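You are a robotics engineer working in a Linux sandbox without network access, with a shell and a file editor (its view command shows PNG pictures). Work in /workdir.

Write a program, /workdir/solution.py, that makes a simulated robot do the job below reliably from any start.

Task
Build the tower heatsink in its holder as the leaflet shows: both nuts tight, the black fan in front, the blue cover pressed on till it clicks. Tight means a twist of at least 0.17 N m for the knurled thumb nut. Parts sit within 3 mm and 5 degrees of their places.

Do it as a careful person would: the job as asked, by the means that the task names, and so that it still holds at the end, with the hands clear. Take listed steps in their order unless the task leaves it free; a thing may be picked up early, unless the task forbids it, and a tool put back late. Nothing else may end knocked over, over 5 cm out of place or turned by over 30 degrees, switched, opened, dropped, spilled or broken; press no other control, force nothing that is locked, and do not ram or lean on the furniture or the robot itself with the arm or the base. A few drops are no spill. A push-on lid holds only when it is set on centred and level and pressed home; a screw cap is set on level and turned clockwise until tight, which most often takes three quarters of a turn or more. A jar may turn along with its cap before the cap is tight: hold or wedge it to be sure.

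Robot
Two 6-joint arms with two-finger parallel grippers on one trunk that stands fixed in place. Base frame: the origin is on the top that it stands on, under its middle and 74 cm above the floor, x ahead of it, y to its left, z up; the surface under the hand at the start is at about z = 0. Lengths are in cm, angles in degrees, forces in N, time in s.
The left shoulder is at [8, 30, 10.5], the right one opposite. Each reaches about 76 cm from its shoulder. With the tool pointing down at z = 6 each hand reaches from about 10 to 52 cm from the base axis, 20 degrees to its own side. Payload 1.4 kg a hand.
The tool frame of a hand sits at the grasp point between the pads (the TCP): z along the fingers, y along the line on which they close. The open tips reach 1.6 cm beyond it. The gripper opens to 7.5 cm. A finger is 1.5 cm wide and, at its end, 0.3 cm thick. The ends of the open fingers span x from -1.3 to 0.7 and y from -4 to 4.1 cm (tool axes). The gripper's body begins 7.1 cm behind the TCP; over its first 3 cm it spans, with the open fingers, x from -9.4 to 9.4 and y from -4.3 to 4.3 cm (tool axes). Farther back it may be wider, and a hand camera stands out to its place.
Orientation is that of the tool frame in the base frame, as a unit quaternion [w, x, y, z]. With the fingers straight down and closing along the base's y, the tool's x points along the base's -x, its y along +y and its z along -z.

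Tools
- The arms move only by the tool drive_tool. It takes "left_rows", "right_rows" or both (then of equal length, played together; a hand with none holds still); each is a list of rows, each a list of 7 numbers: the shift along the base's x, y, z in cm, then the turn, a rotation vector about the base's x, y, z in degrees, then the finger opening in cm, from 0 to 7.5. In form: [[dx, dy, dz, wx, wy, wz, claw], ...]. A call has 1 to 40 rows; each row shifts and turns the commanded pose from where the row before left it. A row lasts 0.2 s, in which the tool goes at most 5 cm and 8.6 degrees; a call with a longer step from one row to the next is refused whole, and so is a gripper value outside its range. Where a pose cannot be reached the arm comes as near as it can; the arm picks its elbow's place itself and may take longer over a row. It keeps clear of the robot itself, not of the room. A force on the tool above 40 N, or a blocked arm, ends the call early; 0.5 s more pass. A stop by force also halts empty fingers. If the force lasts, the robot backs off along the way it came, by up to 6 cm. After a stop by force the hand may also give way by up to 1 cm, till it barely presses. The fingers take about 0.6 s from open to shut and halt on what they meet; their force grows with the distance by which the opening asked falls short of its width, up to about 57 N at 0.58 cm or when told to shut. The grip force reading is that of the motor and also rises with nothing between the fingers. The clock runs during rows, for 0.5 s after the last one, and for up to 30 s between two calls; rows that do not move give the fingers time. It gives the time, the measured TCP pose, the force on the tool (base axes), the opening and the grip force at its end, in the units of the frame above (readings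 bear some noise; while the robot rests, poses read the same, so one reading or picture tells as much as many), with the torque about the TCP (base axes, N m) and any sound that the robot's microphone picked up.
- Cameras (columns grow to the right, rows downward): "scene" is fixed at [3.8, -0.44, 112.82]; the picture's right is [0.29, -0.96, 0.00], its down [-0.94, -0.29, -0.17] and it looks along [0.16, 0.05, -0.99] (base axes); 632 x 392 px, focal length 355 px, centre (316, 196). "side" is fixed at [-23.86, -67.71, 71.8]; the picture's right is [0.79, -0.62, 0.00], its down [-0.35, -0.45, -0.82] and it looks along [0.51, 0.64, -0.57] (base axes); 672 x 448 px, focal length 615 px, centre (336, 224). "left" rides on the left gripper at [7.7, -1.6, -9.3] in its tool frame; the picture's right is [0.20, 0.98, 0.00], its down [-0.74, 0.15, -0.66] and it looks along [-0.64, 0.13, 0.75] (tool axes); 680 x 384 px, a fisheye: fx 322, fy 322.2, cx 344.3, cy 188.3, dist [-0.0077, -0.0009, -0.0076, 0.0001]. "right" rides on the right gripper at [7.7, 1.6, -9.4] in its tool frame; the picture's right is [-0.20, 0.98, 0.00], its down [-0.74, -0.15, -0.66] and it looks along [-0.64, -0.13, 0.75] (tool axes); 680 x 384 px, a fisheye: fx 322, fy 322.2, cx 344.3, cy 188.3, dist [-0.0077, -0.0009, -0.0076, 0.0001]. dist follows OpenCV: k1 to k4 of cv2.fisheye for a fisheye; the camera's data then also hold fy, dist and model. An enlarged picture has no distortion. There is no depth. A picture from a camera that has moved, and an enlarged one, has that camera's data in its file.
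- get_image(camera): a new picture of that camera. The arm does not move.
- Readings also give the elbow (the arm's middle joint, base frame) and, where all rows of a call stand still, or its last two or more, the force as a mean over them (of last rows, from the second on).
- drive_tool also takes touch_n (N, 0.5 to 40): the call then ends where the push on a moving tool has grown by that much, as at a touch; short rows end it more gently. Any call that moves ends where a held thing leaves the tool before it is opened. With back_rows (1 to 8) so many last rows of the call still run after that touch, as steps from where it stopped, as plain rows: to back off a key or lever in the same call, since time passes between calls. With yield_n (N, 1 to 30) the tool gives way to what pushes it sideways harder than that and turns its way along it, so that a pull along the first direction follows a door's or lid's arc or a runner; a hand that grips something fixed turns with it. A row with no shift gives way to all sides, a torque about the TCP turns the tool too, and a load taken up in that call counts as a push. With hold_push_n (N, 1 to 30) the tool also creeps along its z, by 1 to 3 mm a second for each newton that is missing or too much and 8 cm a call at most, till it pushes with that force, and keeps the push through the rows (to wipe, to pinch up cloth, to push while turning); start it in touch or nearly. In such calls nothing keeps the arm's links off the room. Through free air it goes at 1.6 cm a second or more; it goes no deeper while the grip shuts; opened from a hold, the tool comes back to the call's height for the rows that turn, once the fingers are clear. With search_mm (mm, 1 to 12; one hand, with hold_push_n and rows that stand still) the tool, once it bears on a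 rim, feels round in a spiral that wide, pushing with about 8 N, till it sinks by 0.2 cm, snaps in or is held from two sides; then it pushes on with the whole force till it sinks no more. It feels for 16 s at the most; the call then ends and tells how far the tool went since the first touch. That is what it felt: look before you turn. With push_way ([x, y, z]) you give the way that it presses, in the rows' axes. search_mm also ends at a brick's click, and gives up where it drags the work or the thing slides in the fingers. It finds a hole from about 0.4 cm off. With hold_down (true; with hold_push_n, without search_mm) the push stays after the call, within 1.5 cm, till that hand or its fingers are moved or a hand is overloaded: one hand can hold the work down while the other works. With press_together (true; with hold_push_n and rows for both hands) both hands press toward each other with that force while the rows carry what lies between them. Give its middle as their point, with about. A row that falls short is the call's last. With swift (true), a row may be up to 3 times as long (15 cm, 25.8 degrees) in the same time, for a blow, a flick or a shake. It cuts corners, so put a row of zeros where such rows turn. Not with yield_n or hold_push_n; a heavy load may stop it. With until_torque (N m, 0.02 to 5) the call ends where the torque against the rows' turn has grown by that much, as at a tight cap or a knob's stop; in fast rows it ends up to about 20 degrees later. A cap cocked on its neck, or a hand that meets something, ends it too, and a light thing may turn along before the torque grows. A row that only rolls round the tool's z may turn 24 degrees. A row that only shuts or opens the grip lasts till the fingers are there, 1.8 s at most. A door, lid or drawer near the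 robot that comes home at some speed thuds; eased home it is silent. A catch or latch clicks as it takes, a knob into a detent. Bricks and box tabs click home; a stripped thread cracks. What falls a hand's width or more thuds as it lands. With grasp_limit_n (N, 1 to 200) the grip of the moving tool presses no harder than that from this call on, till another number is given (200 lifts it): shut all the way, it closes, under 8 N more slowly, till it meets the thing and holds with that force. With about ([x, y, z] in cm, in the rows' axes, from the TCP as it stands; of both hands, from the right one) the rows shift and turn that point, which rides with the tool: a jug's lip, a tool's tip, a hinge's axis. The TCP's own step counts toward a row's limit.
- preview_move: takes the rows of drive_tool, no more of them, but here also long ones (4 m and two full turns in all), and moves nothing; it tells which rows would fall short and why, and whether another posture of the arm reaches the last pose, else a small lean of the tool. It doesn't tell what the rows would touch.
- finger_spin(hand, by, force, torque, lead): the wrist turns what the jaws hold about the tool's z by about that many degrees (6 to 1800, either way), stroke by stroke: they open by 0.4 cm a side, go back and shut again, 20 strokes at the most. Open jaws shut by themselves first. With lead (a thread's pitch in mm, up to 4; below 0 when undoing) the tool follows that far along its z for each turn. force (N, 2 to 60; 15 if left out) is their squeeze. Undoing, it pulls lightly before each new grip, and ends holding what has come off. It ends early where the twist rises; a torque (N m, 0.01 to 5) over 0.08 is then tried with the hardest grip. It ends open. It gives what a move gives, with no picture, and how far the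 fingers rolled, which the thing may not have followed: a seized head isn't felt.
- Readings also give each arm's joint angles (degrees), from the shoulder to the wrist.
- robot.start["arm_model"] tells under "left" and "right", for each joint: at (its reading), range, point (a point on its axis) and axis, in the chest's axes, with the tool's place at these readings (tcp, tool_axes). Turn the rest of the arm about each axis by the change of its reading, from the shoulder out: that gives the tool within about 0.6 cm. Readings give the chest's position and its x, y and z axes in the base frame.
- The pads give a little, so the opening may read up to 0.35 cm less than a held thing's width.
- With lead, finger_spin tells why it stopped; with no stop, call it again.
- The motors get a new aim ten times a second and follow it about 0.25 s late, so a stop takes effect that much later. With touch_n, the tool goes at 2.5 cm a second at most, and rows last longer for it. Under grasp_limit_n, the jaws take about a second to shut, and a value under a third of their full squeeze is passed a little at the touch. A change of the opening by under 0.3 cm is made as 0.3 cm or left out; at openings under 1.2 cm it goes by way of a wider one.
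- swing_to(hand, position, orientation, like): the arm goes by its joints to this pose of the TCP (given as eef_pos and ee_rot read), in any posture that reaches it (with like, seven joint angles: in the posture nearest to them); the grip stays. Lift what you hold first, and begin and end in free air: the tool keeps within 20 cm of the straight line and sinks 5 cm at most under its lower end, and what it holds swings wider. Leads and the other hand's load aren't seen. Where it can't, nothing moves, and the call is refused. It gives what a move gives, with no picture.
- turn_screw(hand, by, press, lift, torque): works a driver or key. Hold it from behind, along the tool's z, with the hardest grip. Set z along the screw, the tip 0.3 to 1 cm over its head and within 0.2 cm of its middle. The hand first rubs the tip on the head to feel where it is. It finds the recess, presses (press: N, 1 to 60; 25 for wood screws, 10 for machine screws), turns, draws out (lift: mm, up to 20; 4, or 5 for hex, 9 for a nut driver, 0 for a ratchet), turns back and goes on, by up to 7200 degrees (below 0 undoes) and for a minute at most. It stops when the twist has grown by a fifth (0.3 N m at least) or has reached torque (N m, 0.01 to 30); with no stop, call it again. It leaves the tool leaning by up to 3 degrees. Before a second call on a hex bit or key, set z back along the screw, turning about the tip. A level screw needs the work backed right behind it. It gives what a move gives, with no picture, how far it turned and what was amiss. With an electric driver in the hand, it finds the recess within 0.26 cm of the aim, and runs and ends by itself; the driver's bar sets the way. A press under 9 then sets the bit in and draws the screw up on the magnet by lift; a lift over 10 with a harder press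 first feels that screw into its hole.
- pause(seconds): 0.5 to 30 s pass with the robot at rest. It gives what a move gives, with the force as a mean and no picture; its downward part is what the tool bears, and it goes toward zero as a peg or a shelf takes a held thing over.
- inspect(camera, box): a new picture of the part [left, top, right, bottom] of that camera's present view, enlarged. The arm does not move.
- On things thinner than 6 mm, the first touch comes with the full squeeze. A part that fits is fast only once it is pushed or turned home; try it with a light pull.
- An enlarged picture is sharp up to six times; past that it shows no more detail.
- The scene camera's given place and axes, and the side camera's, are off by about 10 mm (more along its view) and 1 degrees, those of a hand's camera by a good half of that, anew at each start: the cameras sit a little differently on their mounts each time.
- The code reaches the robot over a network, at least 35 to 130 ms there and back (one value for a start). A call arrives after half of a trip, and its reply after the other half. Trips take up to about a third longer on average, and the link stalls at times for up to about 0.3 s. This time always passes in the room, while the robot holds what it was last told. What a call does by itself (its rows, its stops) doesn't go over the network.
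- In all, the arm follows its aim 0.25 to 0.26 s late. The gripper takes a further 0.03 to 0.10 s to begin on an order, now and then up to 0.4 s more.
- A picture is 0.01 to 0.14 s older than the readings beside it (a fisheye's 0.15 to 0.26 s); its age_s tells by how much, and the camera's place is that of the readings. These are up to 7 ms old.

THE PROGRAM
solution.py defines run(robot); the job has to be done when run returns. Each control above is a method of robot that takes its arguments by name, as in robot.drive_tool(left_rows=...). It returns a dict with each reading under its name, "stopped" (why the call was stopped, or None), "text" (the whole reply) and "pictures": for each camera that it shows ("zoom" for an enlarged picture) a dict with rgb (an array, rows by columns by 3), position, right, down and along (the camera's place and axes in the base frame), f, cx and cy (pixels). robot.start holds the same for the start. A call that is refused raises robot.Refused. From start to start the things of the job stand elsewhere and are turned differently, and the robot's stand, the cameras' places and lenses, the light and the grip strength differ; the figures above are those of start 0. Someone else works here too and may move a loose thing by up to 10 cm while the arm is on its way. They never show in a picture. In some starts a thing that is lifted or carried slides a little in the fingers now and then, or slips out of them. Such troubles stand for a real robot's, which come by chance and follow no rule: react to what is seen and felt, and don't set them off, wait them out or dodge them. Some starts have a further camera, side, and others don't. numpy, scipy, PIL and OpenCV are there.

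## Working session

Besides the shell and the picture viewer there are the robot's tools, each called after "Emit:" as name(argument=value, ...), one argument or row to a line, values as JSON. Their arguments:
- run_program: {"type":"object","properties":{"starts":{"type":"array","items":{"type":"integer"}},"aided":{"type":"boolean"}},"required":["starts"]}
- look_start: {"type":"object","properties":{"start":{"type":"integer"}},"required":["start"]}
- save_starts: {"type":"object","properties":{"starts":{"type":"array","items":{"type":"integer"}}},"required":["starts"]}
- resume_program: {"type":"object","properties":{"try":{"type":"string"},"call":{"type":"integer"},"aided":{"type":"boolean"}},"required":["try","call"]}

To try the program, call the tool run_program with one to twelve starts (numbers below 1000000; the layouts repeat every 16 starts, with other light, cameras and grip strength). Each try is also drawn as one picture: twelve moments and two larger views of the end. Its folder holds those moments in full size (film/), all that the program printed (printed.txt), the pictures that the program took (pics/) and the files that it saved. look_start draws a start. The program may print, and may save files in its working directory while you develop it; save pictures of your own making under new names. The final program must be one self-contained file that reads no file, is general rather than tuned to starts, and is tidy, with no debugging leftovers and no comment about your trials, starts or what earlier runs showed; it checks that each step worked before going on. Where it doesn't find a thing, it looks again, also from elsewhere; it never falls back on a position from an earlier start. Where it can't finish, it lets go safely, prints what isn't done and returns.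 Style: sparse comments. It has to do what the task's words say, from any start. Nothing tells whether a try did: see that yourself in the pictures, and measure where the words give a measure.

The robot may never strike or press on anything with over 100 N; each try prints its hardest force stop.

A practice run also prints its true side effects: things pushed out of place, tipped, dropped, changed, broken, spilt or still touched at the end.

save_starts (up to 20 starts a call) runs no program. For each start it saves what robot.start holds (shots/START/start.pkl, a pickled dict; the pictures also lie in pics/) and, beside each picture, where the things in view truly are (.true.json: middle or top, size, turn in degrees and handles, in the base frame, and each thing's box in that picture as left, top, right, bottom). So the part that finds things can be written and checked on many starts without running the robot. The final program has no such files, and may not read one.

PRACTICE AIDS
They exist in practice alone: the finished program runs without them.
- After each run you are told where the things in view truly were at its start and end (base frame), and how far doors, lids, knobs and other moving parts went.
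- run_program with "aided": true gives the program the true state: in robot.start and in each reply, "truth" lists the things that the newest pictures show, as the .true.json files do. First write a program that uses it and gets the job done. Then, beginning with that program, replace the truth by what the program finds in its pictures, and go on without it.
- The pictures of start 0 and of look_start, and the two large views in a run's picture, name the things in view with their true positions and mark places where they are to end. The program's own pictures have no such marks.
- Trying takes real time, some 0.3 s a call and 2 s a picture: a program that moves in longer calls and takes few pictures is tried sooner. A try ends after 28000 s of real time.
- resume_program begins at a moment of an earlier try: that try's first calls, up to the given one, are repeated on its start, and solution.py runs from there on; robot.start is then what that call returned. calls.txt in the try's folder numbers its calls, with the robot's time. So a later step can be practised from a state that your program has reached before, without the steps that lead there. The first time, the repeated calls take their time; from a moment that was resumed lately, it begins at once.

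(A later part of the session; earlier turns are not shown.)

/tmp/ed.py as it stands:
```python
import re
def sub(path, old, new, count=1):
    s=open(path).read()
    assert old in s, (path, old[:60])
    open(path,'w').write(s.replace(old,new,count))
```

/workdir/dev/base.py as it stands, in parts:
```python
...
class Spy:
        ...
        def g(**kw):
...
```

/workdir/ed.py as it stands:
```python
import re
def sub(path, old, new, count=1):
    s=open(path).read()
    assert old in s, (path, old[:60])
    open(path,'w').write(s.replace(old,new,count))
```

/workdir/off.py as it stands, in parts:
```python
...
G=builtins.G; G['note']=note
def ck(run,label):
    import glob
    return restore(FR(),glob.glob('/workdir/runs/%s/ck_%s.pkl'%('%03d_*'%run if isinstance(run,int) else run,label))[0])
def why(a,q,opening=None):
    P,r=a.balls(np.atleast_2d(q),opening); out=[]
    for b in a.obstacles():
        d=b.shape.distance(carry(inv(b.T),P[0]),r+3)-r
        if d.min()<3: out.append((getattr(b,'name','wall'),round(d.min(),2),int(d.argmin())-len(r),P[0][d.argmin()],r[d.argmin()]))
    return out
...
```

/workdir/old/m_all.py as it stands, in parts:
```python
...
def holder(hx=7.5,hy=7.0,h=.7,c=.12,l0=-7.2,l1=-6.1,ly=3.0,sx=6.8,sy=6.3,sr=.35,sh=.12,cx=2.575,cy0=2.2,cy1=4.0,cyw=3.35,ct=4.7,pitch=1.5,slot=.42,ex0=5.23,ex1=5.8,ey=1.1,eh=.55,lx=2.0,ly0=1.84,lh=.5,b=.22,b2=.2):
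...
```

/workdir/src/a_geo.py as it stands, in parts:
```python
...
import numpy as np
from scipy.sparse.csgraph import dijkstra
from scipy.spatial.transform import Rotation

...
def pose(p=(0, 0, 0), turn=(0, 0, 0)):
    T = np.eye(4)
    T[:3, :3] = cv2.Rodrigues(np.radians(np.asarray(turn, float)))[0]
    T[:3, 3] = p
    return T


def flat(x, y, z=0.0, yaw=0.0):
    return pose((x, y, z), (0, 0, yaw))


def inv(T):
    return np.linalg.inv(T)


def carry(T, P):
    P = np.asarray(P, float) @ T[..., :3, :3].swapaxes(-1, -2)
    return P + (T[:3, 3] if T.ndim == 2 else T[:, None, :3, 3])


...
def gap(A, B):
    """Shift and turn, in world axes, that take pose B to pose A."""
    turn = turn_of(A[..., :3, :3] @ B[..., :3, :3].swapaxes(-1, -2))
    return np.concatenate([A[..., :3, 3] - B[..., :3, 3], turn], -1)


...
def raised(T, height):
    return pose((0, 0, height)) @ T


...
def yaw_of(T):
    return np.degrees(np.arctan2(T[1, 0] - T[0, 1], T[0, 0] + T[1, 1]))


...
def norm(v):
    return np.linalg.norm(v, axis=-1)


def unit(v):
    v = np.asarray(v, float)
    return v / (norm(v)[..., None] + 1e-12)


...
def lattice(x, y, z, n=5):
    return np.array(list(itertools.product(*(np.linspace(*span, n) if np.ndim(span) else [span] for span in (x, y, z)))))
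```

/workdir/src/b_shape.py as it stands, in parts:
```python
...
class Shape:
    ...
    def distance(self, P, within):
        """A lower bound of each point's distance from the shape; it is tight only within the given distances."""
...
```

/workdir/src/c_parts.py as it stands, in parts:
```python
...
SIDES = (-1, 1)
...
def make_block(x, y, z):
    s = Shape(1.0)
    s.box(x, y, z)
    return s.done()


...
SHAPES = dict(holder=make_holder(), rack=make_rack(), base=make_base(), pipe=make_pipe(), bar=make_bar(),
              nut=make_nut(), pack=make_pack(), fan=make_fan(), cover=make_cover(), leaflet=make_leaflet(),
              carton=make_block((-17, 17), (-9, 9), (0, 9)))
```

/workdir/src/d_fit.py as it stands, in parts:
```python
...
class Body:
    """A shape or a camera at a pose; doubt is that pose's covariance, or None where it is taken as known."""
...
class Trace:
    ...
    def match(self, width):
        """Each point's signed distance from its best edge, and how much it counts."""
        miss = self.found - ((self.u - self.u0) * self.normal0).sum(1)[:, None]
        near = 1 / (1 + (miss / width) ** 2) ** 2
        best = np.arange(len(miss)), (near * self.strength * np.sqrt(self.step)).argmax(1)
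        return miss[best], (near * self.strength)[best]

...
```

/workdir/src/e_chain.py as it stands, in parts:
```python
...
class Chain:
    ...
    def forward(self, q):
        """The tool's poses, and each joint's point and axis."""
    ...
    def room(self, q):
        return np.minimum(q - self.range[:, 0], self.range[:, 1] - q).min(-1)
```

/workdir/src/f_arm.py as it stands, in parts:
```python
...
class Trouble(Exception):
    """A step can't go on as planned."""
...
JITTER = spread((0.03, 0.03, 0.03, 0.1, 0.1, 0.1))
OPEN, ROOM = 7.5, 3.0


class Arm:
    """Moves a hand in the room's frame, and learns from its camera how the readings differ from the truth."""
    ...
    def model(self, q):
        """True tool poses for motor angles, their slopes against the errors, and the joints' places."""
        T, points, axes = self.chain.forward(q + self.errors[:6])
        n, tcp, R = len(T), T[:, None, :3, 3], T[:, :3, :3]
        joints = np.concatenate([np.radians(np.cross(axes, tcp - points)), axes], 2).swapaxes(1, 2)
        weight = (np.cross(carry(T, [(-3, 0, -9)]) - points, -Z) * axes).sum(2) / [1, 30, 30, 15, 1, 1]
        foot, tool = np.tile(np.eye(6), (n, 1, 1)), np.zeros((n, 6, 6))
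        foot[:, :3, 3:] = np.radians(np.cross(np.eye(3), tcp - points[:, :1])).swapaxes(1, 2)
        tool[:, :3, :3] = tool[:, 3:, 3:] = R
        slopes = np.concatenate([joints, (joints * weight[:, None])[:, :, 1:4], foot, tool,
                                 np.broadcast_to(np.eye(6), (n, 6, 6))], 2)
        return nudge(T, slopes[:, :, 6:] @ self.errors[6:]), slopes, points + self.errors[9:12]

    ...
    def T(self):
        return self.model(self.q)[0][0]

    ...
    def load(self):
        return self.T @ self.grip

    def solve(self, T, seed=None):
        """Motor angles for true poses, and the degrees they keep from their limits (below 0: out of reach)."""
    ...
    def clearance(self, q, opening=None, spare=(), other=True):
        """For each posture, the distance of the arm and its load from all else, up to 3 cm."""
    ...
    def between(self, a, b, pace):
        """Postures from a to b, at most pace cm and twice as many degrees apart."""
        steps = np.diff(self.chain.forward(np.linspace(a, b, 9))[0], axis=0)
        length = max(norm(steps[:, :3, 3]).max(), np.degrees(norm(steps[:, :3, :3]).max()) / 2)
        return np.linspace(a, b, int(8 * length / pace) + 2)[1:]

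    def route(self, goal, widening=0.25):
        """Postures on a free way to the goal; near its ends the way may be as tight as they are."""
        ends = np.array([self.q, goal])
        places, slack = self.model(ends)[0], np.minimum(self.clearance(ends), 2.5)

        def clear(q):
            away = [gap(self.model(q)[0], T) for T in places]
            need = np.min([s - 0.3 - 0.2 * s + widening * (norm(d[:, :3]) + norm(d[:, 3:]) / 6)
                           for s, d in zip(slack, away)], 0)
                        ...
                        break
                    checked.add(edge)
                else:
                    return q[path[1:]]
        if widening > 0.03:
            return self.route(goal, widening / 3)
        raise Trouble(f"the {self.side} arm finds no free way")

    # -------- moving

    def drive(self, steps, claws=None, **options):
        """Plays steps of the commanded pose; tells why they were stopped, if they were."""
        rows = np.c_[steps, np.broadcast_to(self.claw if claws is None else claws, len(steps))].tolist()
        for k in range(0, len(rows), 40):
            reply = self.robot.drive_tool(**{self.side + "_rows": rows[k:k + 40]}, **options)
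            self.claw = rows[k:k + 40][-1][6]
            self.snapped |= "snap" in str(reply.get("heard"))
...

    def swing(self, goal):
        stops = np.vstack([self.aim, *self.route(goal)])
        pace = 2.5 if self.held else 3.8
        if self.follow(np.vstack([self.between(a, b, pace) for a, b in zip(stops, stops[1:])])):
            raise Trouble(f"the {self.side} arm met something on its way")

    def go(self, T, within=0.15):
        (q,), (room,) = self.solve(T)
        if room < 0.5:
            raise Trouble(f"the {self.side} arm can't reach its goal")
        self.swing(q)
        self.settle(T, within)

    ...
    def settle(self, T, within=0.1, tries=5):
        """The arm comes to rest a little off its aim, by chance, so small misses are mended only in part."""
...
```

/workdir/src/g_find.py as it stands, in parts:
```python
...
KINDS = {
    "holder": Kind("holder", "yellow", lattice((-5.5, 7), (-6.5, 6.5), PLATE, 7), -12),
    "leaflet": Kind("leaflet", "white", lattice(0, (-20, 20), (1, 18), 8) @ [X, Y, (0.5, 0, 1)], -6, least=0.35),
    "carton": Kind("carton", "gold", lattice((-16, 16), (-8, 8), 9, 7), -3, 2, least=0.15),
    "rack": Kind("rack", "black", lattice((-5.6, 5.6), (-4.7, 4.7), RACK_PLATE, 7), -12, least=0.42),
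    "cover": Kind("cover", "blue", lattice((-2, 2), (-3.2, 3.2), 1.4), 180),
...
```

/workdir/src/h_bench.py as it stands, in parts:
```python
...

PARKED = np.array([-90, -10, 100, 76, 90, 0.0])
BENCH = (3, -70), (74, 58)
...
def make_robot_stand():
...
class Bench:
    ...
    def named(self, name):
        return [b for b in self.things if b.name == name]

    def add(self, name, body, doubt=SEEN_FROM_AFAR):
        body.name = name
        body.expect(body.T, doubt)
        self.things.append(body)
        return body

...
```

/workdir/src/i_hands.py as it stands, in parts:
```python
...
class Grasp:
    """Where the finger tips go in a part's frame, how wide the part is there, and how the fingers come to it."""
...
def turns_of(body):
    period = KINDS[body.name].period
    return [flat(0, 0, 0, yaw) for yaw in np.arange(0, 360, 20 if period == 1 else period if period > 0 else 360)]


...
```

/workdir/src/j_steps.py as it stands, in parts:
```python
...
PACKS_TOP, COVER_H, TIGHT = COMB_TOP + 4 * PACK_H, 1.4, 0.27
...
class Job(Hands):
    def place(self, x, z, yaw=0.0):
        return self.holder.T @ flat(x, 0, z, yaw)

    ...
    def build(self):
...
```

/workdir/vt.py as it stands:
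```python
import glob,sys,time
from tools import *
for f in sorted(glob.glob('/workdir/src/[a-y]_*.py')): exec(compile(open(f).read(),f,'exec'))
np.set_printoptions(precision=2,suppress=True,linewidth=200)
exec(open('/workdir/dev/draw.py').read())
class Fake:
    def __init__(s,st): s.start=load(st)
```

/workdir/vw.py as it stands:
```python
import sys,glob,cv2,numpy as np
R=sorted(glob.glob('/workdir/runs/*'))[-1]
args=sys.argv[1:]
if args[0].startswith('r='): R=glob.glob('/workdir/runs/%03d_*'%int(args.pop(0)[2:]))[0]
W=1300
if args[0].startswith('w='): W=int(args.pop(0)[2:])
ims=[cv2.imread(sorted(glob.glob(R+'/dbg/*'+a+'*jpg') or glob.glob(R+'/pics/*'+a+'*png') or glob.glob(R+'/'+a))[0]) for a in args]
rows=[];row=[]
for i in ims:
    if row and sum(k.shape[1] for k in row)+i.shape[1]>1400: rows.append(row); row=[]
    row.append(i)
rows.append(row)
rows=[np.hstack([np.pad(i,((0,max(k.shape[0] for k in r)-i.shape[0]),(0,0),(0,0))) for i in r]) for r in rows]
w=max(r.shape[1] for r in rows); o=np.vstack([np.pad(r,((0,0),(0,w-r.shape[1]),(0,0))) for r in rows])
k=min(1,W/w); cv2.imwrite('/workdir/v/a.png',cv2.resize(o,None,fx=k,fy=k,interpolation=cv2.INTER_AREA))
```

View /workdir/v/a.png

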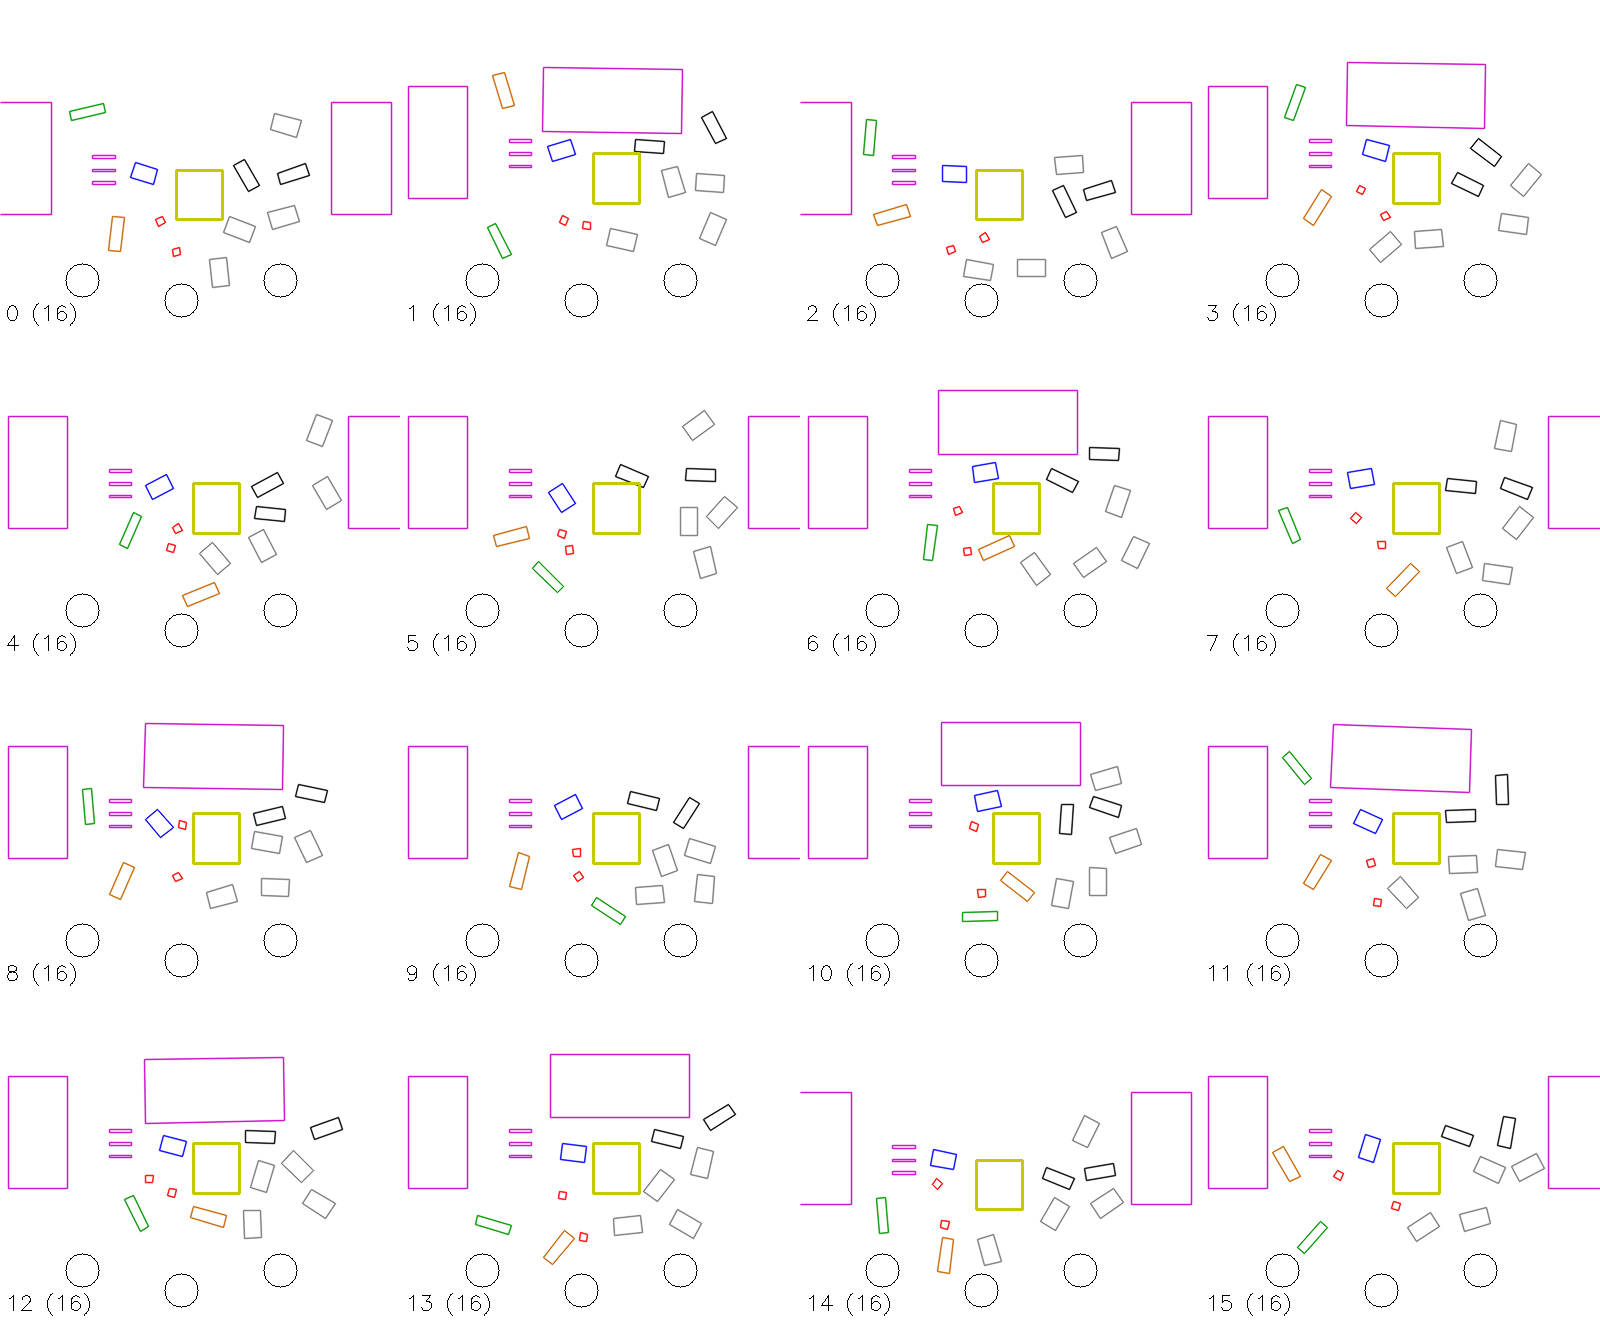

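```bash
cd /workdir; tail -12 runs/037_start6/moves.txt | sed 's/  */ /g; s/\[ /[/g; s/ \]/]/g; s/\b0\./\./g' | cut -c1-160; cat > d9.py <<'EOF'
exec(open('/workdir/off.py').read())
j=ck('037_start6','step04'); a=j.left
print(a.q,a.errors[:15]); print([(b.name,b.T[:3,3]) for b in j.built])
t=time.time()
try: print(a.route(PARKED))
except Exception as e: print(e)
print(time.time()-t)
for sh in [(0,0,2),(0,0,5),(0,0,9),(0,0,14),(-3,0,0),(-3,0,3),(-6,0,6)]:
    q,r=a.solve(pose(sh)@a.T,a.q); print(sh,r,a.clearance(q),[(n,d,k) for n,d,k,*_ in why(a,q[0])])
qs=a.between(a.q,PARKED,4); print(a.clearance(qs))
print([(n,d,k) for n,d,k,*_ in why(a,PARKED)], a.other.q)
EOF
python3 d9.py
```

```text
161 drive t280 l n6 d[-2.97 -.04 .27 -.48 -.09 .24] c7.50 -> p[32.52 -10.35 7.9] F[.86 -2.48 .2] M[.02 .03 -.03] o7.50 g0 
# seated pipe .59 [-.15 -.04 -.03 -.13 .28 -.6] TRUE [-1.5 . 7.6] yaw -90.0 tilt 0 | mine [-1.62 -.02 7.53] 89.4 .3
# CHECKPOINT step04 t=280 real=317 cpu=63 rss=310
# TROUBLE the left arm finds no free way
# TROUBLE the left arm finds no free way
# TROUBLE the left arm finds no free way
# TROUBLE the left arm finds no free way
# TROUBLE the left arm finds no free way
# TROUBLE the left arm finds no free way
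# TROUBLE the left arm finds no free way
# TROUBLE the left arm finds no free way
# GAVE UP the left arm finds no free way
[ 65.36  32.31  78.19  47.57 127.89  60.27] [-0.22  0.47 -0.19 -1.1   1.55 -1.38  0.28  0.38  0.27  0.37 -2.07 -0.05 -0.16 -1.09  0.12]
[('holder', array([ 38.15, -11.89,   0.  ])), ('base', array([ 38.17, -11.92,   0.8 ])), ('pipe', array([ 39.65, -11.88,   1.31])), ('pipe', array([ 38.15, -11.89,   1.3 ])), ('pipe', array([ 36.65, -11.91,   1.3 ]))]
the left arm finds no free way
52.224047899246216
(0, 0, 2) [36.15] [1.54] [('pipe', np.float64(1.54), -207), ('wall', np.float64(2.61), -1)]
(0, 0, 5) [29.36] [1.53] [('pipe', np.float64(1.53), -373), ('wall', np.float64(2.61), -1)]
(0, 0, 9) [19.16] [2.75] [('pipe', np.float64(2.75), -209), ('wall', np.float64(2.38), -1)]
(0, 0, 14) [-0.07] [3.] [('wall', np.float64(1.0), -1)]
(-3, 0, 0) [38.28] [3.] [('wall', np.float64(2.8), -1)]
(-3, 0, 3) [31.82] [3.] [('wall', np.float64(2.87), -1)]
(-6, 0, 6) [22.15] [3.] []
[ 0.01  0.45 -0.13  1.44  3.    3.    3.    3.    3.    3.    3.    3.    3.    2.89  2.87  3.    3.    3.    3.    3.    3.    3.    3.    3.    3.    3.    3.    3.    3.    3.    3.    3.  ]
[] [-90.03  -9.77 100.36  75.51  89.91  -0.02]
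```

```bash
cd /workdir; cat > d9.py <<'EOF'
exec(open('/workdir/off.py').read())
j=ck('037_start6','step04'); a=j.left
for sh in [(-3,0,0.5),(-3,0,3),(-6,0,6),(0,0,9)]:
    q,r=a.solve(pose(sh)@a.T,a.q); q=q[0]
    print(sh,a.clearance(a.between(a.q,q,2)),a.clearance(a.between(q,PARKED,2))[:12])
    print(a.clearance(a.between(q,PARKED+[0,-5,-3,0,0,0],2))[:12])
print(a.chain.room(PARKED), a.chain.range)
print(a.model(a.between(a.q,PARKED,2))[0][:8,:3,3])
EOF
python3 d9.py
```

```text
(-3, 0, 0.5) [2.98 3.  ] [ 2.73  1.27  1.55  0.42 -0.28 -0.25  0.3   1.65  3.    3.    3.    3.  ]
[ 2.75  1.29  1.51  0.61 -0.27 -0.12  0.46  1.72  3.    3.    3.    3.  ]
(-3, 0, 3) [2.49 3.   3.  ] [ 2.73  1.41  1.63  0.35 -0.17  0.22  1.39  2.64  3.    3.    3.    3.  ]
[ 2.75  1.43  1.63  0.54 -0.35  0.43  1.52  2.86  3.    3.    3.    3.  ]
(-6, 0, 6) [2.7 3.  3.  3.  3. ] [3.   3.   3.   1.25 0.19 1.16 2.57 3.   3.   3.   3.   3.  ]
[3.   3.   3.   1.42 0.29 1.14 2.58 3.   3.   3.   3.   3.  ]
(0, 0, 9) [1.38 1.32 1.32 1.53 2.75] [1.84 2.04 2.51 1.93 2.38 3.   3.   3.   3.   3.   3.   3.  ]
[1.93 2.11 2.61 2.32 2.8  3.   3.   3.   3.   3.   3.   3.  ]
12.0 [[-148.  173.]
 [ -88.  118.]
 [   2.  175.]
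 [ -88.   88.]
 [   2.  178.]
 [-118.  118.]]
[[ 34.95 -10.66   8.08]
 [ 36.31  -9.17   8.32]
 [ 37.59  -7.64   8.56]
 [ 38.79  -6.06   8.8 ]
 [ 39.91  -4.44   9.04]
 [ 40.95  -2.78   9.27]
 [ 41.91  -1.1    9.5 ]
 [ 42.79   0.62   9.73]]
```

```bash
cd /workdir; python3 - <<'EOF'
exec(open('/workdir/ed.py').read())
s=open('src/f_arm.py').read()
i=s.index('    def route('); k=s.index('    # -------- moving')
s=s[:i]+'''    def way_out(self, q):
        """A posture near q that has more room, on a way that is no tighter than q itself."""
        T, start = self.model(q)[0][0], self.clearance(q)[0]
        if start > 1.8:
            return q
        ways = unit([-T[:3, 2], *(way for way in lattice((-1, 1), (-1, 1), (0, 2), 3) if way.any())])
        far, room = self.solve([pose(9 * way) @ T for way in ways], q)
        far = np.where(room[:, None] > -99, far, q)
        postures = np.linspace(q, far, 19, axis=1)
        clear = self.clearance(postures.reshape(-1, 6)).reshape(len(ways), -1)
        clear = np.minimum(clear, self.chain.room(postures) + start)
        dip = np.minimum(np.minimum.accumulate(clear, 1) - min(start, 1.0), 0)
        merit = np.minimum(clear, 2.3) + 6 * dip - 0.03 * np.arange(19)
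        return postures.reshape(-1, 6)[merit.argmax()]

    def route(self, start, goal, margin=2.2):
        """Postures on a free way between two others; near its ends the way may be as tight as they are."""
        ends = np.array([start, goal])
        places, slack = self.model(ends)[0], self.clearance(ends)

        def advance(a, b):
            """The posture b if the way to it is free, else one half way to where it isn't."""
            q = self.between(a, b, 1.2)
            for k in range(0, len(q), 20):
                away = [gap(self.model(q[k:k + 20])[0], T) for T in places]
                need = [0.75 * s - 0.1 + 0.1 * margin * (norm(d[:, :3]) + norm(d[:, 3:]) / 6) for s, d in zip(slack, away)]
                blocked = self.clearance(q[k:k + 20]) < np.minimum(np.min(need, 0), margin)
                if blocked.any():
                    return a + (b - a) * (k + blocked.argmax()) / len(q) / 2
            return b

        def grow(tree, target):
            path = min(tree, key=lambda p: norm((p[-1] - target) * SWEEP))
            tree.append([*path, advance(path[-1], target)])
            return tree[-1]

        def straighten(path):
            k = next(k for k in range(len(path) - 1, 0, -1) if k == 1 or advance(path[0], path[k]) is path[k])
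            return [path[k]] + (straighten(path[k:]) if k + 1 < len(path) else [])

        if advance(start, goal) is goal:
            return [goal]
        chance, stages = np.random.default_rng(0), np.linspace(start, goal, 3)[[1, 0, 2]]
        targets = [q + share * np.r_[0, FOLDED - q[1:4], 0, 0] for share in (0.2, 0.4, 0.7, 1) for q in stages]
        targets += [chance.choice(targets) + chance.normal(size=6) * chance.uniform(5, 30) for _ in range(60)]
        trees = [[start]], [[goal]]
        for target in (q for q in targets if self.chain.room(q) > ROOM and q[2] < 150):
            for order in SIDES:
                here, there = trees[::order]
                first = grow(here, target)
                second = grow(there, first[-1])
                if second[-1] is first[-1]:
                    return straighten((first + second[-2::-1])[::order])
        if margin > 0.7:
            return self.route(start, goal, margin / 1.8)
        raise Trouble(f"the {self.side} arm finds no free way")

'''+s[k:]
i=s.index('    def swing('); k=s.index('    def go(')
s=s[:i]+'''    def travel(self, stops):
        """Moves through postures, the slower the tighter it is."""
        q = np.vstack([self.between(a, b, 0.5) for a, b in zip([self.aim, *stops], stops)])
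        clear = minimum_filter1d(self.clearance(q), 7)
        clock = np.cumsum(0.5 / np.clip(1.3 * clear, 0.6, 2.5 if self.held else 3.8))
        ticks = np.linspace(0, clock[-1], int(clock[-1]) + 2)[1:]
        if self.follow(np.transpose([np.interp(ticks, clock, angles) for angles in q.T])):
            raise Trouble(f"the {self.side} arm met something on its way")

    def swing(self, goal):
        direct = self.between(self.q, goal, 0.5)
        if len(direct) < 30 and self.clearance(direct).min() > min(*self.clearance([self.q, goal]), 1.5) - 0.1:
            return self.travel([goal])
        leave, enter = self.way_out(self.q), self.way_out(goal)
        stops = [leave, *self.route(leave, enter)]
        if self.clearance(goal)[0] > 1.0:
            return self.travel([*stops, goal])
        self.travel(stops)
        self.settle(self.model(enter)[0][0], 0.2, 2)
        return self.travel([goal])

'''+s[k:]
s=s.replace('''OPEN, ROOM = 7.5, 3.0
''','''OPEN, ROOM = 7.5, 3.0
FOLDED, SWEEP = np.array([-10, 100, 76]), np.array([1.5, 1.5, 1, 0.6, 0.5, 0.4])
''')
s=s.replace('''        T, points, axes = self.chain.forward(q + self.errors[:6])''','''        T, points, axes = self.chain.forward(np.add(q, self.errors[:6]))''')
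open('src/f_arm.py','w').write(s)
sub('src/a_geo.py','from scipy.sparse.csgraph import dijkstra\n','from scipy.ndimage import minimum_filter1d\n')
sub('src/h_bench.py','PARKED = np.array([-90, -10, 100, 76, 90, 0.0])','PARKED = np.r_[-90.0, FOLDED, 90, 0]')
EOF
cat > dry.py <<'EOF'
exec(open('/workdir/off.py').read())
import json
LAY=pickle.load(open('/workdir/layouts.pkl','rb'))
START=pickle.load(open('/workdir/shots/0/start.pkl','rb'))
class Rob:
    start=START; Refused=KeyError
NM={'copper base block':'base','clamp bar':'bar','fin pack':'pack','slide-on fan':'fan','knurled thumb nut':'nut','top cover':'cover'}
OUT=[]; VERB=False
def note(*a):
    if a[0] in('TROUBLE','GAVE UP','relay','spans','watchers') or VERB: OUT.append(' '.join('%.2f'%x if isinstance(x,(float,np.floating)) else str(x) for x in a))
G['note']=note; G['keep']=G['snap']=lambda *a:None; G['truly']=lambda *a:''
def follow(s,q,claws=None,**o):
    q=np.array(q); j=s.job; T=s.chain.forward(np.vstack([s.aim,q]))[0]; d=gap(T[1:],T[:-1])
    if norm(d[:,:3]).max()>5 or norm(d[:,3:]).max()>8.6: OUT.append('ROW TOO LONG %.1f %.1f'%(norm(d[:,:3]).max(),norm(d[:,3:]).max()))
    if s.chain.room(q).min()<0: OUT.append('LIMIT %s %.1f'%(j.doing,s.chain.room(q).min()))
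    P=np.vstack([s.between(a,b,.5) for a,b in zip([s.aim,*q],q)]); j.rows+=len(q)+4
    caller=[f.function for f in __import__('inspect').stack()[1:5]]
    free='travel' in caller
    held=s.held
    if not free: s.held=None
    c=s.clearance(P,None if claws is None else 3.0,spare=[] if free else [j.top,held,j.target]+[b for b in j.built[1:] if b.name in('base','bar')]); s.held=held
    if c.min()<0.15:
        s.held=held if free else None
        OUT.append('TIGHT %s %s %.2f %s'%(j.doing,'/'.join(caller[:3]),c.min(),[(n,float(d),k) for n,d,k,*_ in why(s,P[c.argmin()]) if d<.3 and k<-2][:3])); s.held=held
    s.q=s.aim=q[-1]
def jaws(s,o,**k): s.claw=o; s.opening=o if o else s.job.width
Arm.follow=follow; Arm.jaws=jaws
class Dry(Job):
    rows=0; doing=''; target=None; width=0
    def prepare(s):
        for a in s.arms: a.job=s; a.q=a.aim=PARKED; a.errors[:6]=s.rng.normal(size=6)*[1,.7,.7,2,2,2]; a.errors[9:11]=s.rng.normal(size=2)*.8
        H=s.H; s.holder=Body(SHAPES['holder'],flat(*H,0,0)); s.holder.name='holder'; s.built.append(s.holder)
        back=flat(H[0],0)
        s.walls += [Body(make_block(x, (-90, 90), z), back) for x, z in (((34.5, 60), (0, 90)), ((19, 60), (39, 90)))]
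        s.add('rack',Body(SHAPES['rack'],flat(H[0]+7.4,H[1]+29)))
        for x in (-4,0,4): s.add('pipe',Body(SHAPES['pipe'],flat(H[0]+7.4+x,H[1]+29,.7)))
        for y in (54,-49): s.add('carton',Body(SHAPES['carton'],flat(H[0]+11,H[1]+y)))
        s.add('leaflet',Body(SHAPES['leaflet'],flat(H[0]+s.leaf[0],H[1]+s.leaf[1])))
        for n,T in s.parts: s.add(n,Body(KINDS[n].shape,T))
    def study(s,*a): return True
    def check_grip(s,*a): pass
    def sight(s,*a): return 1
    watch=sight
    def seated(s,*a): return True
    def take(s,arm,body,g):
        s.width=g.width; s.target=body; return Job.take(s,arm,body,g)
    def install(s,name,*a):
        s.doing=name; return Job.install(s,name,*a)
    def press_cover(s):
        s.right.snapped=True; s.target=s.built[-1]; Job.press_cover(s)
Arm.look=lambda s:None
_f=Arm.follow
def f2(s,q,claws=None,**o):
    _f(s,q,claws,**o)
    if o.get('until_torque') or claws is not None or s.job.doing=='nut': s.torque=np.array([0,0,1.]) if claws is None or len(claws)==len(q) and claws[-2] else np.zeros(3)
    return 'stop' if o.get('until_torque') else None
Arm.follow=f2
def layout(k):
    th=LAY[k%16]; H=np.array([32,-5.5]) if [t for t in th if 'pipe' in t['name']][0]['centre'][1]>21 else np.array([37,-10.5])
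    parts=[]; fans=['black fan','white fan']
    for t in th:
        n=NM.get(t['name'])
        if n: parts.append((fans.pop(0) if n=='fan' else n,flat(*t['centre'][:2],0,t['yaw']-90)))
    lf=[t for t in th if 'leaflet' in t['name']]
    leaf=(lf[0]['centre'][0]-9.6-H[0],lf[0]['centre'][1]-H[1]) if lf else (15,1)
    return H,parts,leaf
def scramble(k,rng):
    H,parts,leaf=layout(k); out=[]
    fixed=[Body(SHAPES['holder'],flat(*H)),Body(SHAPES['rack'],flat(H[0]+7.4,H[1]+29)),Body(SHAPES['leaflet'],flat(H[0]+leaf[0],H[1]+leaf[1])),Body(make_robot_stand(),np.eye(4))]+[Body(SHAPES['carton'],flat(H[0]+11,H[1]+y)) for y in (54,-49)]
    for i,(n,_) in enumerate(parts):
        for _ in range(999):
            H2,p2,_=layout(rng.integers(16))
            if H2[0]!=H[0]: continue
            T=[T for m,T in p2 if m==n]; T=T[rng.integers(len(T))]; T=flat(*(T[:2,3]+rng.normal(size=2)*1.5),0,rng.uniform(0,360))
            b=Body(KINDS[n].shape,T)
            if all(c.shape.distance(carry(inv(c.T)@T,b.shape.skin),3).min()>1.5 for c in fixed) and not(T[0,3]>H[0]+leaf[0]-2 and abs(T[1,3]-H[1]-leaf[1])<24): break
        fixed.append(b); out.append((n,T))
    return H,out,leaf
def dry(k):
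    OUT.clear(); j=Dry(Rob()); j.rng=np.random.default_rng(k); j.H,j.parts,j.leaf=layout(k) if k<100 else scramble(k,j.rng); t=time.time()
    print('==',k,end=' '); j.build(); return j,time.time()-t
if __name__=='__main__':
    pat=os.environ.get('PAT','TROUBLE|GAVE|TIGHT|LIMIT|ROW')
    for k in eval(sys.argv[1]):
        j,t=dry(k); import re
        print('   cpu %.0f rows %d relays %s spans %s'%(t,j.rows,[o.split()[1] for o in OUT if o.startswith('relay')],[int(max(np.ptp(eval('[%s]'%','.join(x.split()))) for x in re.findall(r'\[(.*?)\]',o))) for o in OUT if o.startswith('spans')]))
        for o in list(dict.fromkeys(o for o in OUT if re.match(pat,o)))[:8]: print('    ',o[:170])
        sys.stdout.flush()
EOF
export OMP_NUM_THREADS=1 OPENBLAS_NUM_THREADS=1; (python3 dry.py "[0,1,2]" > /tmp/a.txt 2>&1 &  python3 dry.py "[3,4,6]" > /tmp/b.txt 2>&1; wait); cat /tmp/a.txt /tmp/b.txt
```

```text
== 0 Stopped: no hand can take the bar. Not done: the clamp bar, the front nut, the back nut, the fin packs, the white fan, the black fan, the cover, pressing the cover on
   cpu 11 rows 563 relays [] spans []
     TIGHT base f2/line/lower 0.10 [('holder', 0.1, -208)]
     TROUBLE no hand can take the bar
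     GAVE UP no hand can take the bar
== 1 Stopped: no hand can take the base. Not done: the base, the pipes, the clamp bar, the front nut, the back nut, the fin packs, the white fan, the black fan, the cover, pressing the cover on
   cpu 1 rows 0 relays [] spans []
     TROUBLE no hand can take the base
     GAVE UP no hand can take the base
== 2 Stopped: the right arm can't reach its goal. Not done: the clamp bar, the front nut, the back nut, the fin packs, the white fan, the black fan, the cover, pressing the cover on
   cpu 20 rows 932 relays ['base', 'bar'] spans []
     TIGHT base f2/line/lower 0.10 [('holder', 0.1, -208)]
     TROUBLE the right arm can't reach its goal
     GAVE UP the right arm can't reach its goal
== 3 Stopped: the right arm can't reach its goal. Not done: pressing the cover on
   cpu 63 rows 2628 relays ['bar', 'black', 'cover'] spans [52, 56]
     TIGHT base f2/line/settle -0.18 [('black fan', -0.18, -9)]
     TIGHT base f2/line/alight 0.02 [('black fan', 0.02, -9)]
     TIGHT base f2/line/alight -0.22 [('black fan', -0.22, -9)]
     TIGHT base f2/line/feed -0.89 [('black fan', -0.89, -9), ('holder', 0.17, -97)]
     TIGHT base f2/line/lower -1.36 [('black fan', -1.36, -9), ('holder', 0.1, -374)]
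     TIGHT base f2/line/let_go -1.02 [('black fan', -1.02, -9)]
     GAVE UP the right arm can't reach its goal
== 4 Stopped: the right arm can't reach its goal. Not done: pressing the cover on
   cpu 63 rows 2660 relays ['bar', 'pack', 'pack', 'black', 'cover'] spans [48, 68]
     TIGHT base f2/line/feed -0.07 [('white fan', -0.07, -9)]
     TIGHT base f2/line/lower -0.54 [('white fan', -0.54, -9), ('holder', 0.1, -208)]
     TIGHT base f2/line/let_go -0.20 [('white fan', -0.2, -9)]
     GAVE UP the right arm can't reach its goal
== 6 Stopped: the right arm can't reach its goal. Not done: the clamp bar, the front nut, the back nut, the fin packs, the white fan, the black fan, the cover, pressing the cover on
   cpu 17 rows 705 relays [] spans []
     TIGHT base f2/line/lower 0.10 [('holder', 0.1, -208)]
     TROUBLE the right arm can't reach its goal
     GAVE UP the right arm can't reach its goal
```

```bash
cd /workdir; cat > d9.py <<'EOF'
__name__='x'; exec(open('/workdir/dry.py').read())
def mk(k):
    j=Dry(Rob()); j.rng=np.random.default_rng(k); j.H,j.parts,j.leaf=layout(k); j.parts=[]; j.prepare()
    for a in j.arms: a.errors[:]=0
    return j
def lim(a,T):
    (q,),(r,)=a.solve(T); k=np.minimum(q-a.chain.range[:,0],a.chain.range[:,1]-q).argmin(); return '%4.0f(%d)'%(r,k)
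for k in (0,1):
    j=mk(k); print('holder',j.H)
    lean=lambda T,d: T @ pose((3.9, 0, 0), (0, -d, 0)) @ pose((-3.9, 0, 0))
    for name,a,tips,yaw,ps,poses in [
      ('base',j.right,(0,0,.5),90,range(0,31,5),[j.place(0,.8),j.place(0,6)]),
      ('base',j.right,(0,0,.5),-90,range(0,31,10),[j.place(0,.8),j.place(0,6)]),
      ('base L',j.left,(0,0,.5),-90,range(0,31,10),[j.place(0,.8),j.place(0,6)]),
      ('pipe',j.left,(.6,0,5),0,(35,45,55),[j.place(1.5,1.3),j.place(-1.5,5.6)]),
      ('bar',j.right,(3.9,0,.2),0,(-6,-3,0,3),[j.place(0,2.2),j.place(0,6.2)]+[raised(lean(j.place(0,2.2),d),15.3) for d in (17,22,27)]),
      ('bar L',j.left,(3.9,0,.2),0,(-3,0,),[j.place(0,2.2),j.place(0,6.2)]+[raised(lean(j.place(0,2.2),d),15.3) for d in (17,22,27)]),
      ('pack',j.right,(0,-.8,.9),90,range(15,41,5),[j.place(0,4.8),j.place(0,14.9)]),
      ('black',j.right,(-.6,.7,5.6),90,range(35,61,5),[j.place(-3.3,7.5),j.place(-3.3,14.6)]),
      ('white',j.right,(-.6,-.7,5.6),-90,range(35,61,5),[j.place(3.3,7.5,180),j.place(3.3,14.6,180)]),
      ('cover',j.right,(0,.4,.35),90,range(20,41,5),[j.place(0,12.8),j.place(0,14.9)]),
      ('press',j.right,(0,0,1.4),90,range(5,31,5),[j.place(0,12.8),j.place(0,15.8)]),
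      ('press',j.right,(0,0,1.4),45,range(5,31,10),[j.place(0,12.8),j.place(0,15.8)]),
      ]:
        print(name.ljust(6),yaw,' | '.join('%d:%s'%(p,''.join(lim(a,T@Grasp(tips,yaw,p,0,0,Z).T) for T in poses)) for p in ps).replace('  ',' '))
EOF
python3 d9.py
```

```text
holder [32.  -5.5]
base   90 0: 28(3) 17(3) | 5: 32(3) 21(3) | 10: 37(3) 26(3) | 15: 41(3) 30(3) | 20: 46(3) 34(3) | 25: 50(3) 38(3) | 30: 54(3) 42(3)
base   -90 0: -10(5) -10(5) | 10: -14(5) -14(5) | 20: -19(5) -19(5) | 30: -25(5) -25(5)
base L -90 0: 13(3) -1(3) | 10: 28(3) 16(3) | 20: 41(3) 30(3) | 30: 54(3) 43(3)
pipe   0 35: 39(3) 28(3) | 45: 49(3) 37(3) | 55: 40(4) 38(4)
bar    0 -6: 14(3)  5(3) -4(3)  3(3)  9(3) | -3: 18(3)  9(3)  1(3)  7(3) 13(3) | 0: 21(3) 13(3)  5(3) 11(3) 17(3) | 3: 25(3) 16(3)  8(3) 14(3) 20(3)
bar L  0 -3: -3(3) -99(3) -99(3) -99(3) -99(3) | 0:  4(3) -99(3) -99(3) -99(3) -3(3)
pack   90 15: 32(3)  8(3) | 20: 36(3) 13(3) | 25: 40(3) 17(3) | 30: 44(3) 21(3) | 35: 48(3) 25(3) | 40: 52(3) 29(3)
black  90 35: 35(3) 18(3) | 40: 39(3) 23(3) | 45: 44(3) 28(3) | 50: 48(4) 32(3) | 55: 43(4) 38(3) | 60: 38(4) 38(4)
white  -90 35: 29(3) 11(3) | 40: 33(3) 16(3) | 45: 38(3) 21(3) | 50: 43(3) 26(3) | 55: 39(4) 32(3) | 60: 34(4) 34(4)
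cover  90 20: 19(3) 14(3) | 25: 23(3) 18(3) | 30: 28(3) 23(3) | 35: 32(3) 27(3) | 40: 36(3) 31(3)
press  90 5:  3(3) -5(3) | 10:  8(3) -0(3) | 15: 12(3)  5(3) | 20: 17(3)  9(3) | 25: 21(3) 14(3) | 30: 25(3) 18(3)
press  45 5:  4(3) -5(3) | 15: 18(3) 10(3) | 25: 31(3) 24(3)
holder [ 37.  -10.5]
base   90 0: 27(3) 16(3) | 5: 31(3) 20(3) | 10: 34(3) 23(3) | 15: 38(3) 27(3) | 20: 41(3) 30(3) | 25: 44(3) 33(3) | 30: 47(3) 36(3)
base   -90 0:  2(5)  2(5) | 10: -3(5) -3(5) | 20: -8(5) -8(5) | 30: -15(5) -15(5)
base L -90 0: -99(3) -99(3) | 10: -99(3) -99(3) | 20: 28(3) 15(3) | 30: 45(3) 34(3)
pipe   0 35: 29(3) 19(3) | 45: 43(3) 33(3) | 55: 41(4) 39(4)
bar    0 -6: 10(3)  0(3) -5(3)  3(3) 11(3) | -3: 14(3)  5(3)  0(3)  8(3) 16(3) | 0: 18(3) 10(3)  5(3) 13(3) 20(3) | 3: 23(3) 14(3) 10(3) 17(3) 24(3)
bar L  0 -3: -99(3) -99(3) -99(3) -99(3) -99(3) | 0: -99(3) -99(3) -99(3) -99(3) -99(3)
pack   90 15: 28(3)  5(3) | 20: 31(3)  8(3) | 25: 34(3) 11(3) | 30: 37(3) 14(3) | 35: 40(3) 17(3) | 40: 42(3) 19(3)
black  90 35: 27(3) 10(3) | 40: 30(3) 14(3) | 45: 33(3) 17(3) | 50: 36(3) 20(3) | 55: 36(4) 23(3) | 60: 31(4) 27(3)
white  -90 35: 20(3)  2(3) | 40: 24(3)  6(3) | 45: 27(3)  9(3) | 50: 30(3) 13(3) | 55: 33(3) 16(3) | 60: 30(4) 20(3)
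cover  90 20: 15(3) 10(3) | 25: 18(3) 13(3) | 30: 21(3) 16(3) | 35: 24(3) 19(3) | 40: 27(3) 22(3)
press  90 5:  2(3) -7(3) | 10:  5(3) -3(3) | 15:  9(3)  1(3) | 20: 12(3)  4(3) | 25: 15(3)  8(3) | 30: 18(3) 11(3)
press  45 5:  3(3) -6(3) | 15: 17(3)  9(3) | 25: 30(3) 23(3)
```

```bash
cd /workdir; cat > d9.py <<'EOF'
__name__='x'; exec(open('/workdir/dry.py').read())
def mk(k):
    j=Dry(Rob()); j.rng=np.random.default_rng(k); j.H,j.parts,j.leaf=layout(k); j.prepare()
    for a in j.arms: a.errors[:]=0
    return j
for k,n,gs in ((0,'bar',[(0,(0,0,.2),4.6),(90,(0,0,1),6)]),(1,'base',[(0,(0,0,.2),5.4),(90,(0,0,.5),6.5)])):
    j=mk(k); a=j.left; b=j.named(n)[0]
    if n=='bar':
        for p in j.named('pipe'): j.things.remove(p)
    for yaw,tips,op in gs:
      for turn in turns_of(b):
        for p in range(-20,51,5):
            g=Grasp(tips,yaw,p,0,op,2.5*Z); o=[]
            for h in (0,2.5,5):
                (q,),(r,)=a.solve(raised(b.T@turn@g.T,h)); o.append((round(r),[(m[:4],float(round(d,1)),k) for m,d,k,*_ in why(a,q,op) if d<.9 and m not in(n,'wall')][:1]))
            if o[0][0]>0: print(n,yaw,round(yaw_of(turn)),p,o)
EOF
python3 d9.py; python3 vw.py r=037_start5 0200_grip 2>&1 | tail -1
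```

```text
bar 0 0 -20 [(16, [('cart', -2.2, -18)]), (11, [('cart', -1.2, -27)]), (4, [('cart', 0.4, -230)])]
bar 0 0 -15 [(14, [('cart', -1.2, -18)]), (8, [('cart', -0.4, -304)]), (1, [])]
bar 0 0 -10 [(12, [('cart', -0.2, -304)]), (6, [('cart', 0.2, -304)]), (-4, [])]
bar 0 0 -5 [(9, [('cart', 0.4, -304)]), (2, []), (-99, [])]
bar 0 0 0 [(6, []), (-3, []), (-99, [])]
bar 0 0 5 [(1, []), (-99, []), (-99, [])]
bar 0 180 15 [(5, [('cart', -1.0, -9)]), (-99, []), (-99, [])]
bar 0 180 20 [(9, [('cart', -2.0, -9)]), (-1, [('cart', 0.5, -9)]), (-99, [])]
bar 0 180 25 [(12, [('cart', -3.1, -9)]), (5, [('cart', -0.6, -9)]), (-99, [])]
bar 0 180 30 [(15, [('cart', -4.2, -9)]), (8, [('cart', -1.8, -9)]), (-5, [('cart', 0.7, -9)])]
bar 0 180 35 [(16, [('cart', -4.7, -9)]), (10, [('cart', -3.0, -9)]), (1, [('cart', -0.5, -9)])]
bar 0 180 40 [(18, [('cart', -5.1, -9)]), (12, [('cart', -4.2, -9)]), (4, [('cart', -1.7, -9)])]
bar 0 180 45 [(19, [('cart', -5.0, -9)]), (13, [('cart', -5.4, -9)]), (6, [('cart', -3.0, -9)])]
bar 0 180 50 [(19, [('cart', -3.7, -10)]), (14, [('cart', -5.5, -9)]), (7, [('cart', -4.3, -9)])]
bar 90 180 15 [(23, []), (15, []), (-99, [])]
bar 90 180 20 [(34, []), (29, []), (22, [])]
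bar 90 180 25 [(44, []), (39, []), (34, [])]
bar 90 180 30 [(54, []), (49, []), (44, [])]
bar 90 180 35 [(63, [('rack', 0.6, -9)]), (58, []), (53, [])]
bar 90 180 40 [(72, [('rack', -0.2, -9)]), (67, []), (62, [])]
bar 90 180 45 [(73, [('rack', -0.2, -9)]), (75, [('rack', 0.5, -9)]), (71, [])]
bar 90 180 50 [(66, [('rack', -0.3, -9)]), (69, [('rack', -0.3, -9)]), (72, [])]
base 0 0 30 [(37, [('rack', 0.5, -9)]), (31, [('pipe', 0.6, -9)]), (-99, [('pipe', 0.4, -9)])]
base 0 0 35 [(50, [('rack', -0.4, -9)]), (44, [('pipe', 0.2, -9)]), (38, [('pipe', -0.3, -9)])]
base 0 0 40 [(60, [('rack', -1.0, -9)]), (55, [('rack', 0.4, -9)]), (50, [('pipe', -0.1, -9)])]
base 0 0 45 [(69, [('rack', -1.0, -9)]), (66, [('rack', -0.6, -9)]), (61, [('pipe', -0.4, -9)])]
base 0 0 50 [(67, [('rack', -1.1, -9)]), (67, [('rack', -1.1, -9)]), (67, [('rack', 0.2, -9)])]
ValueError: invalid literal for int() with base 10: '037_start5'
```

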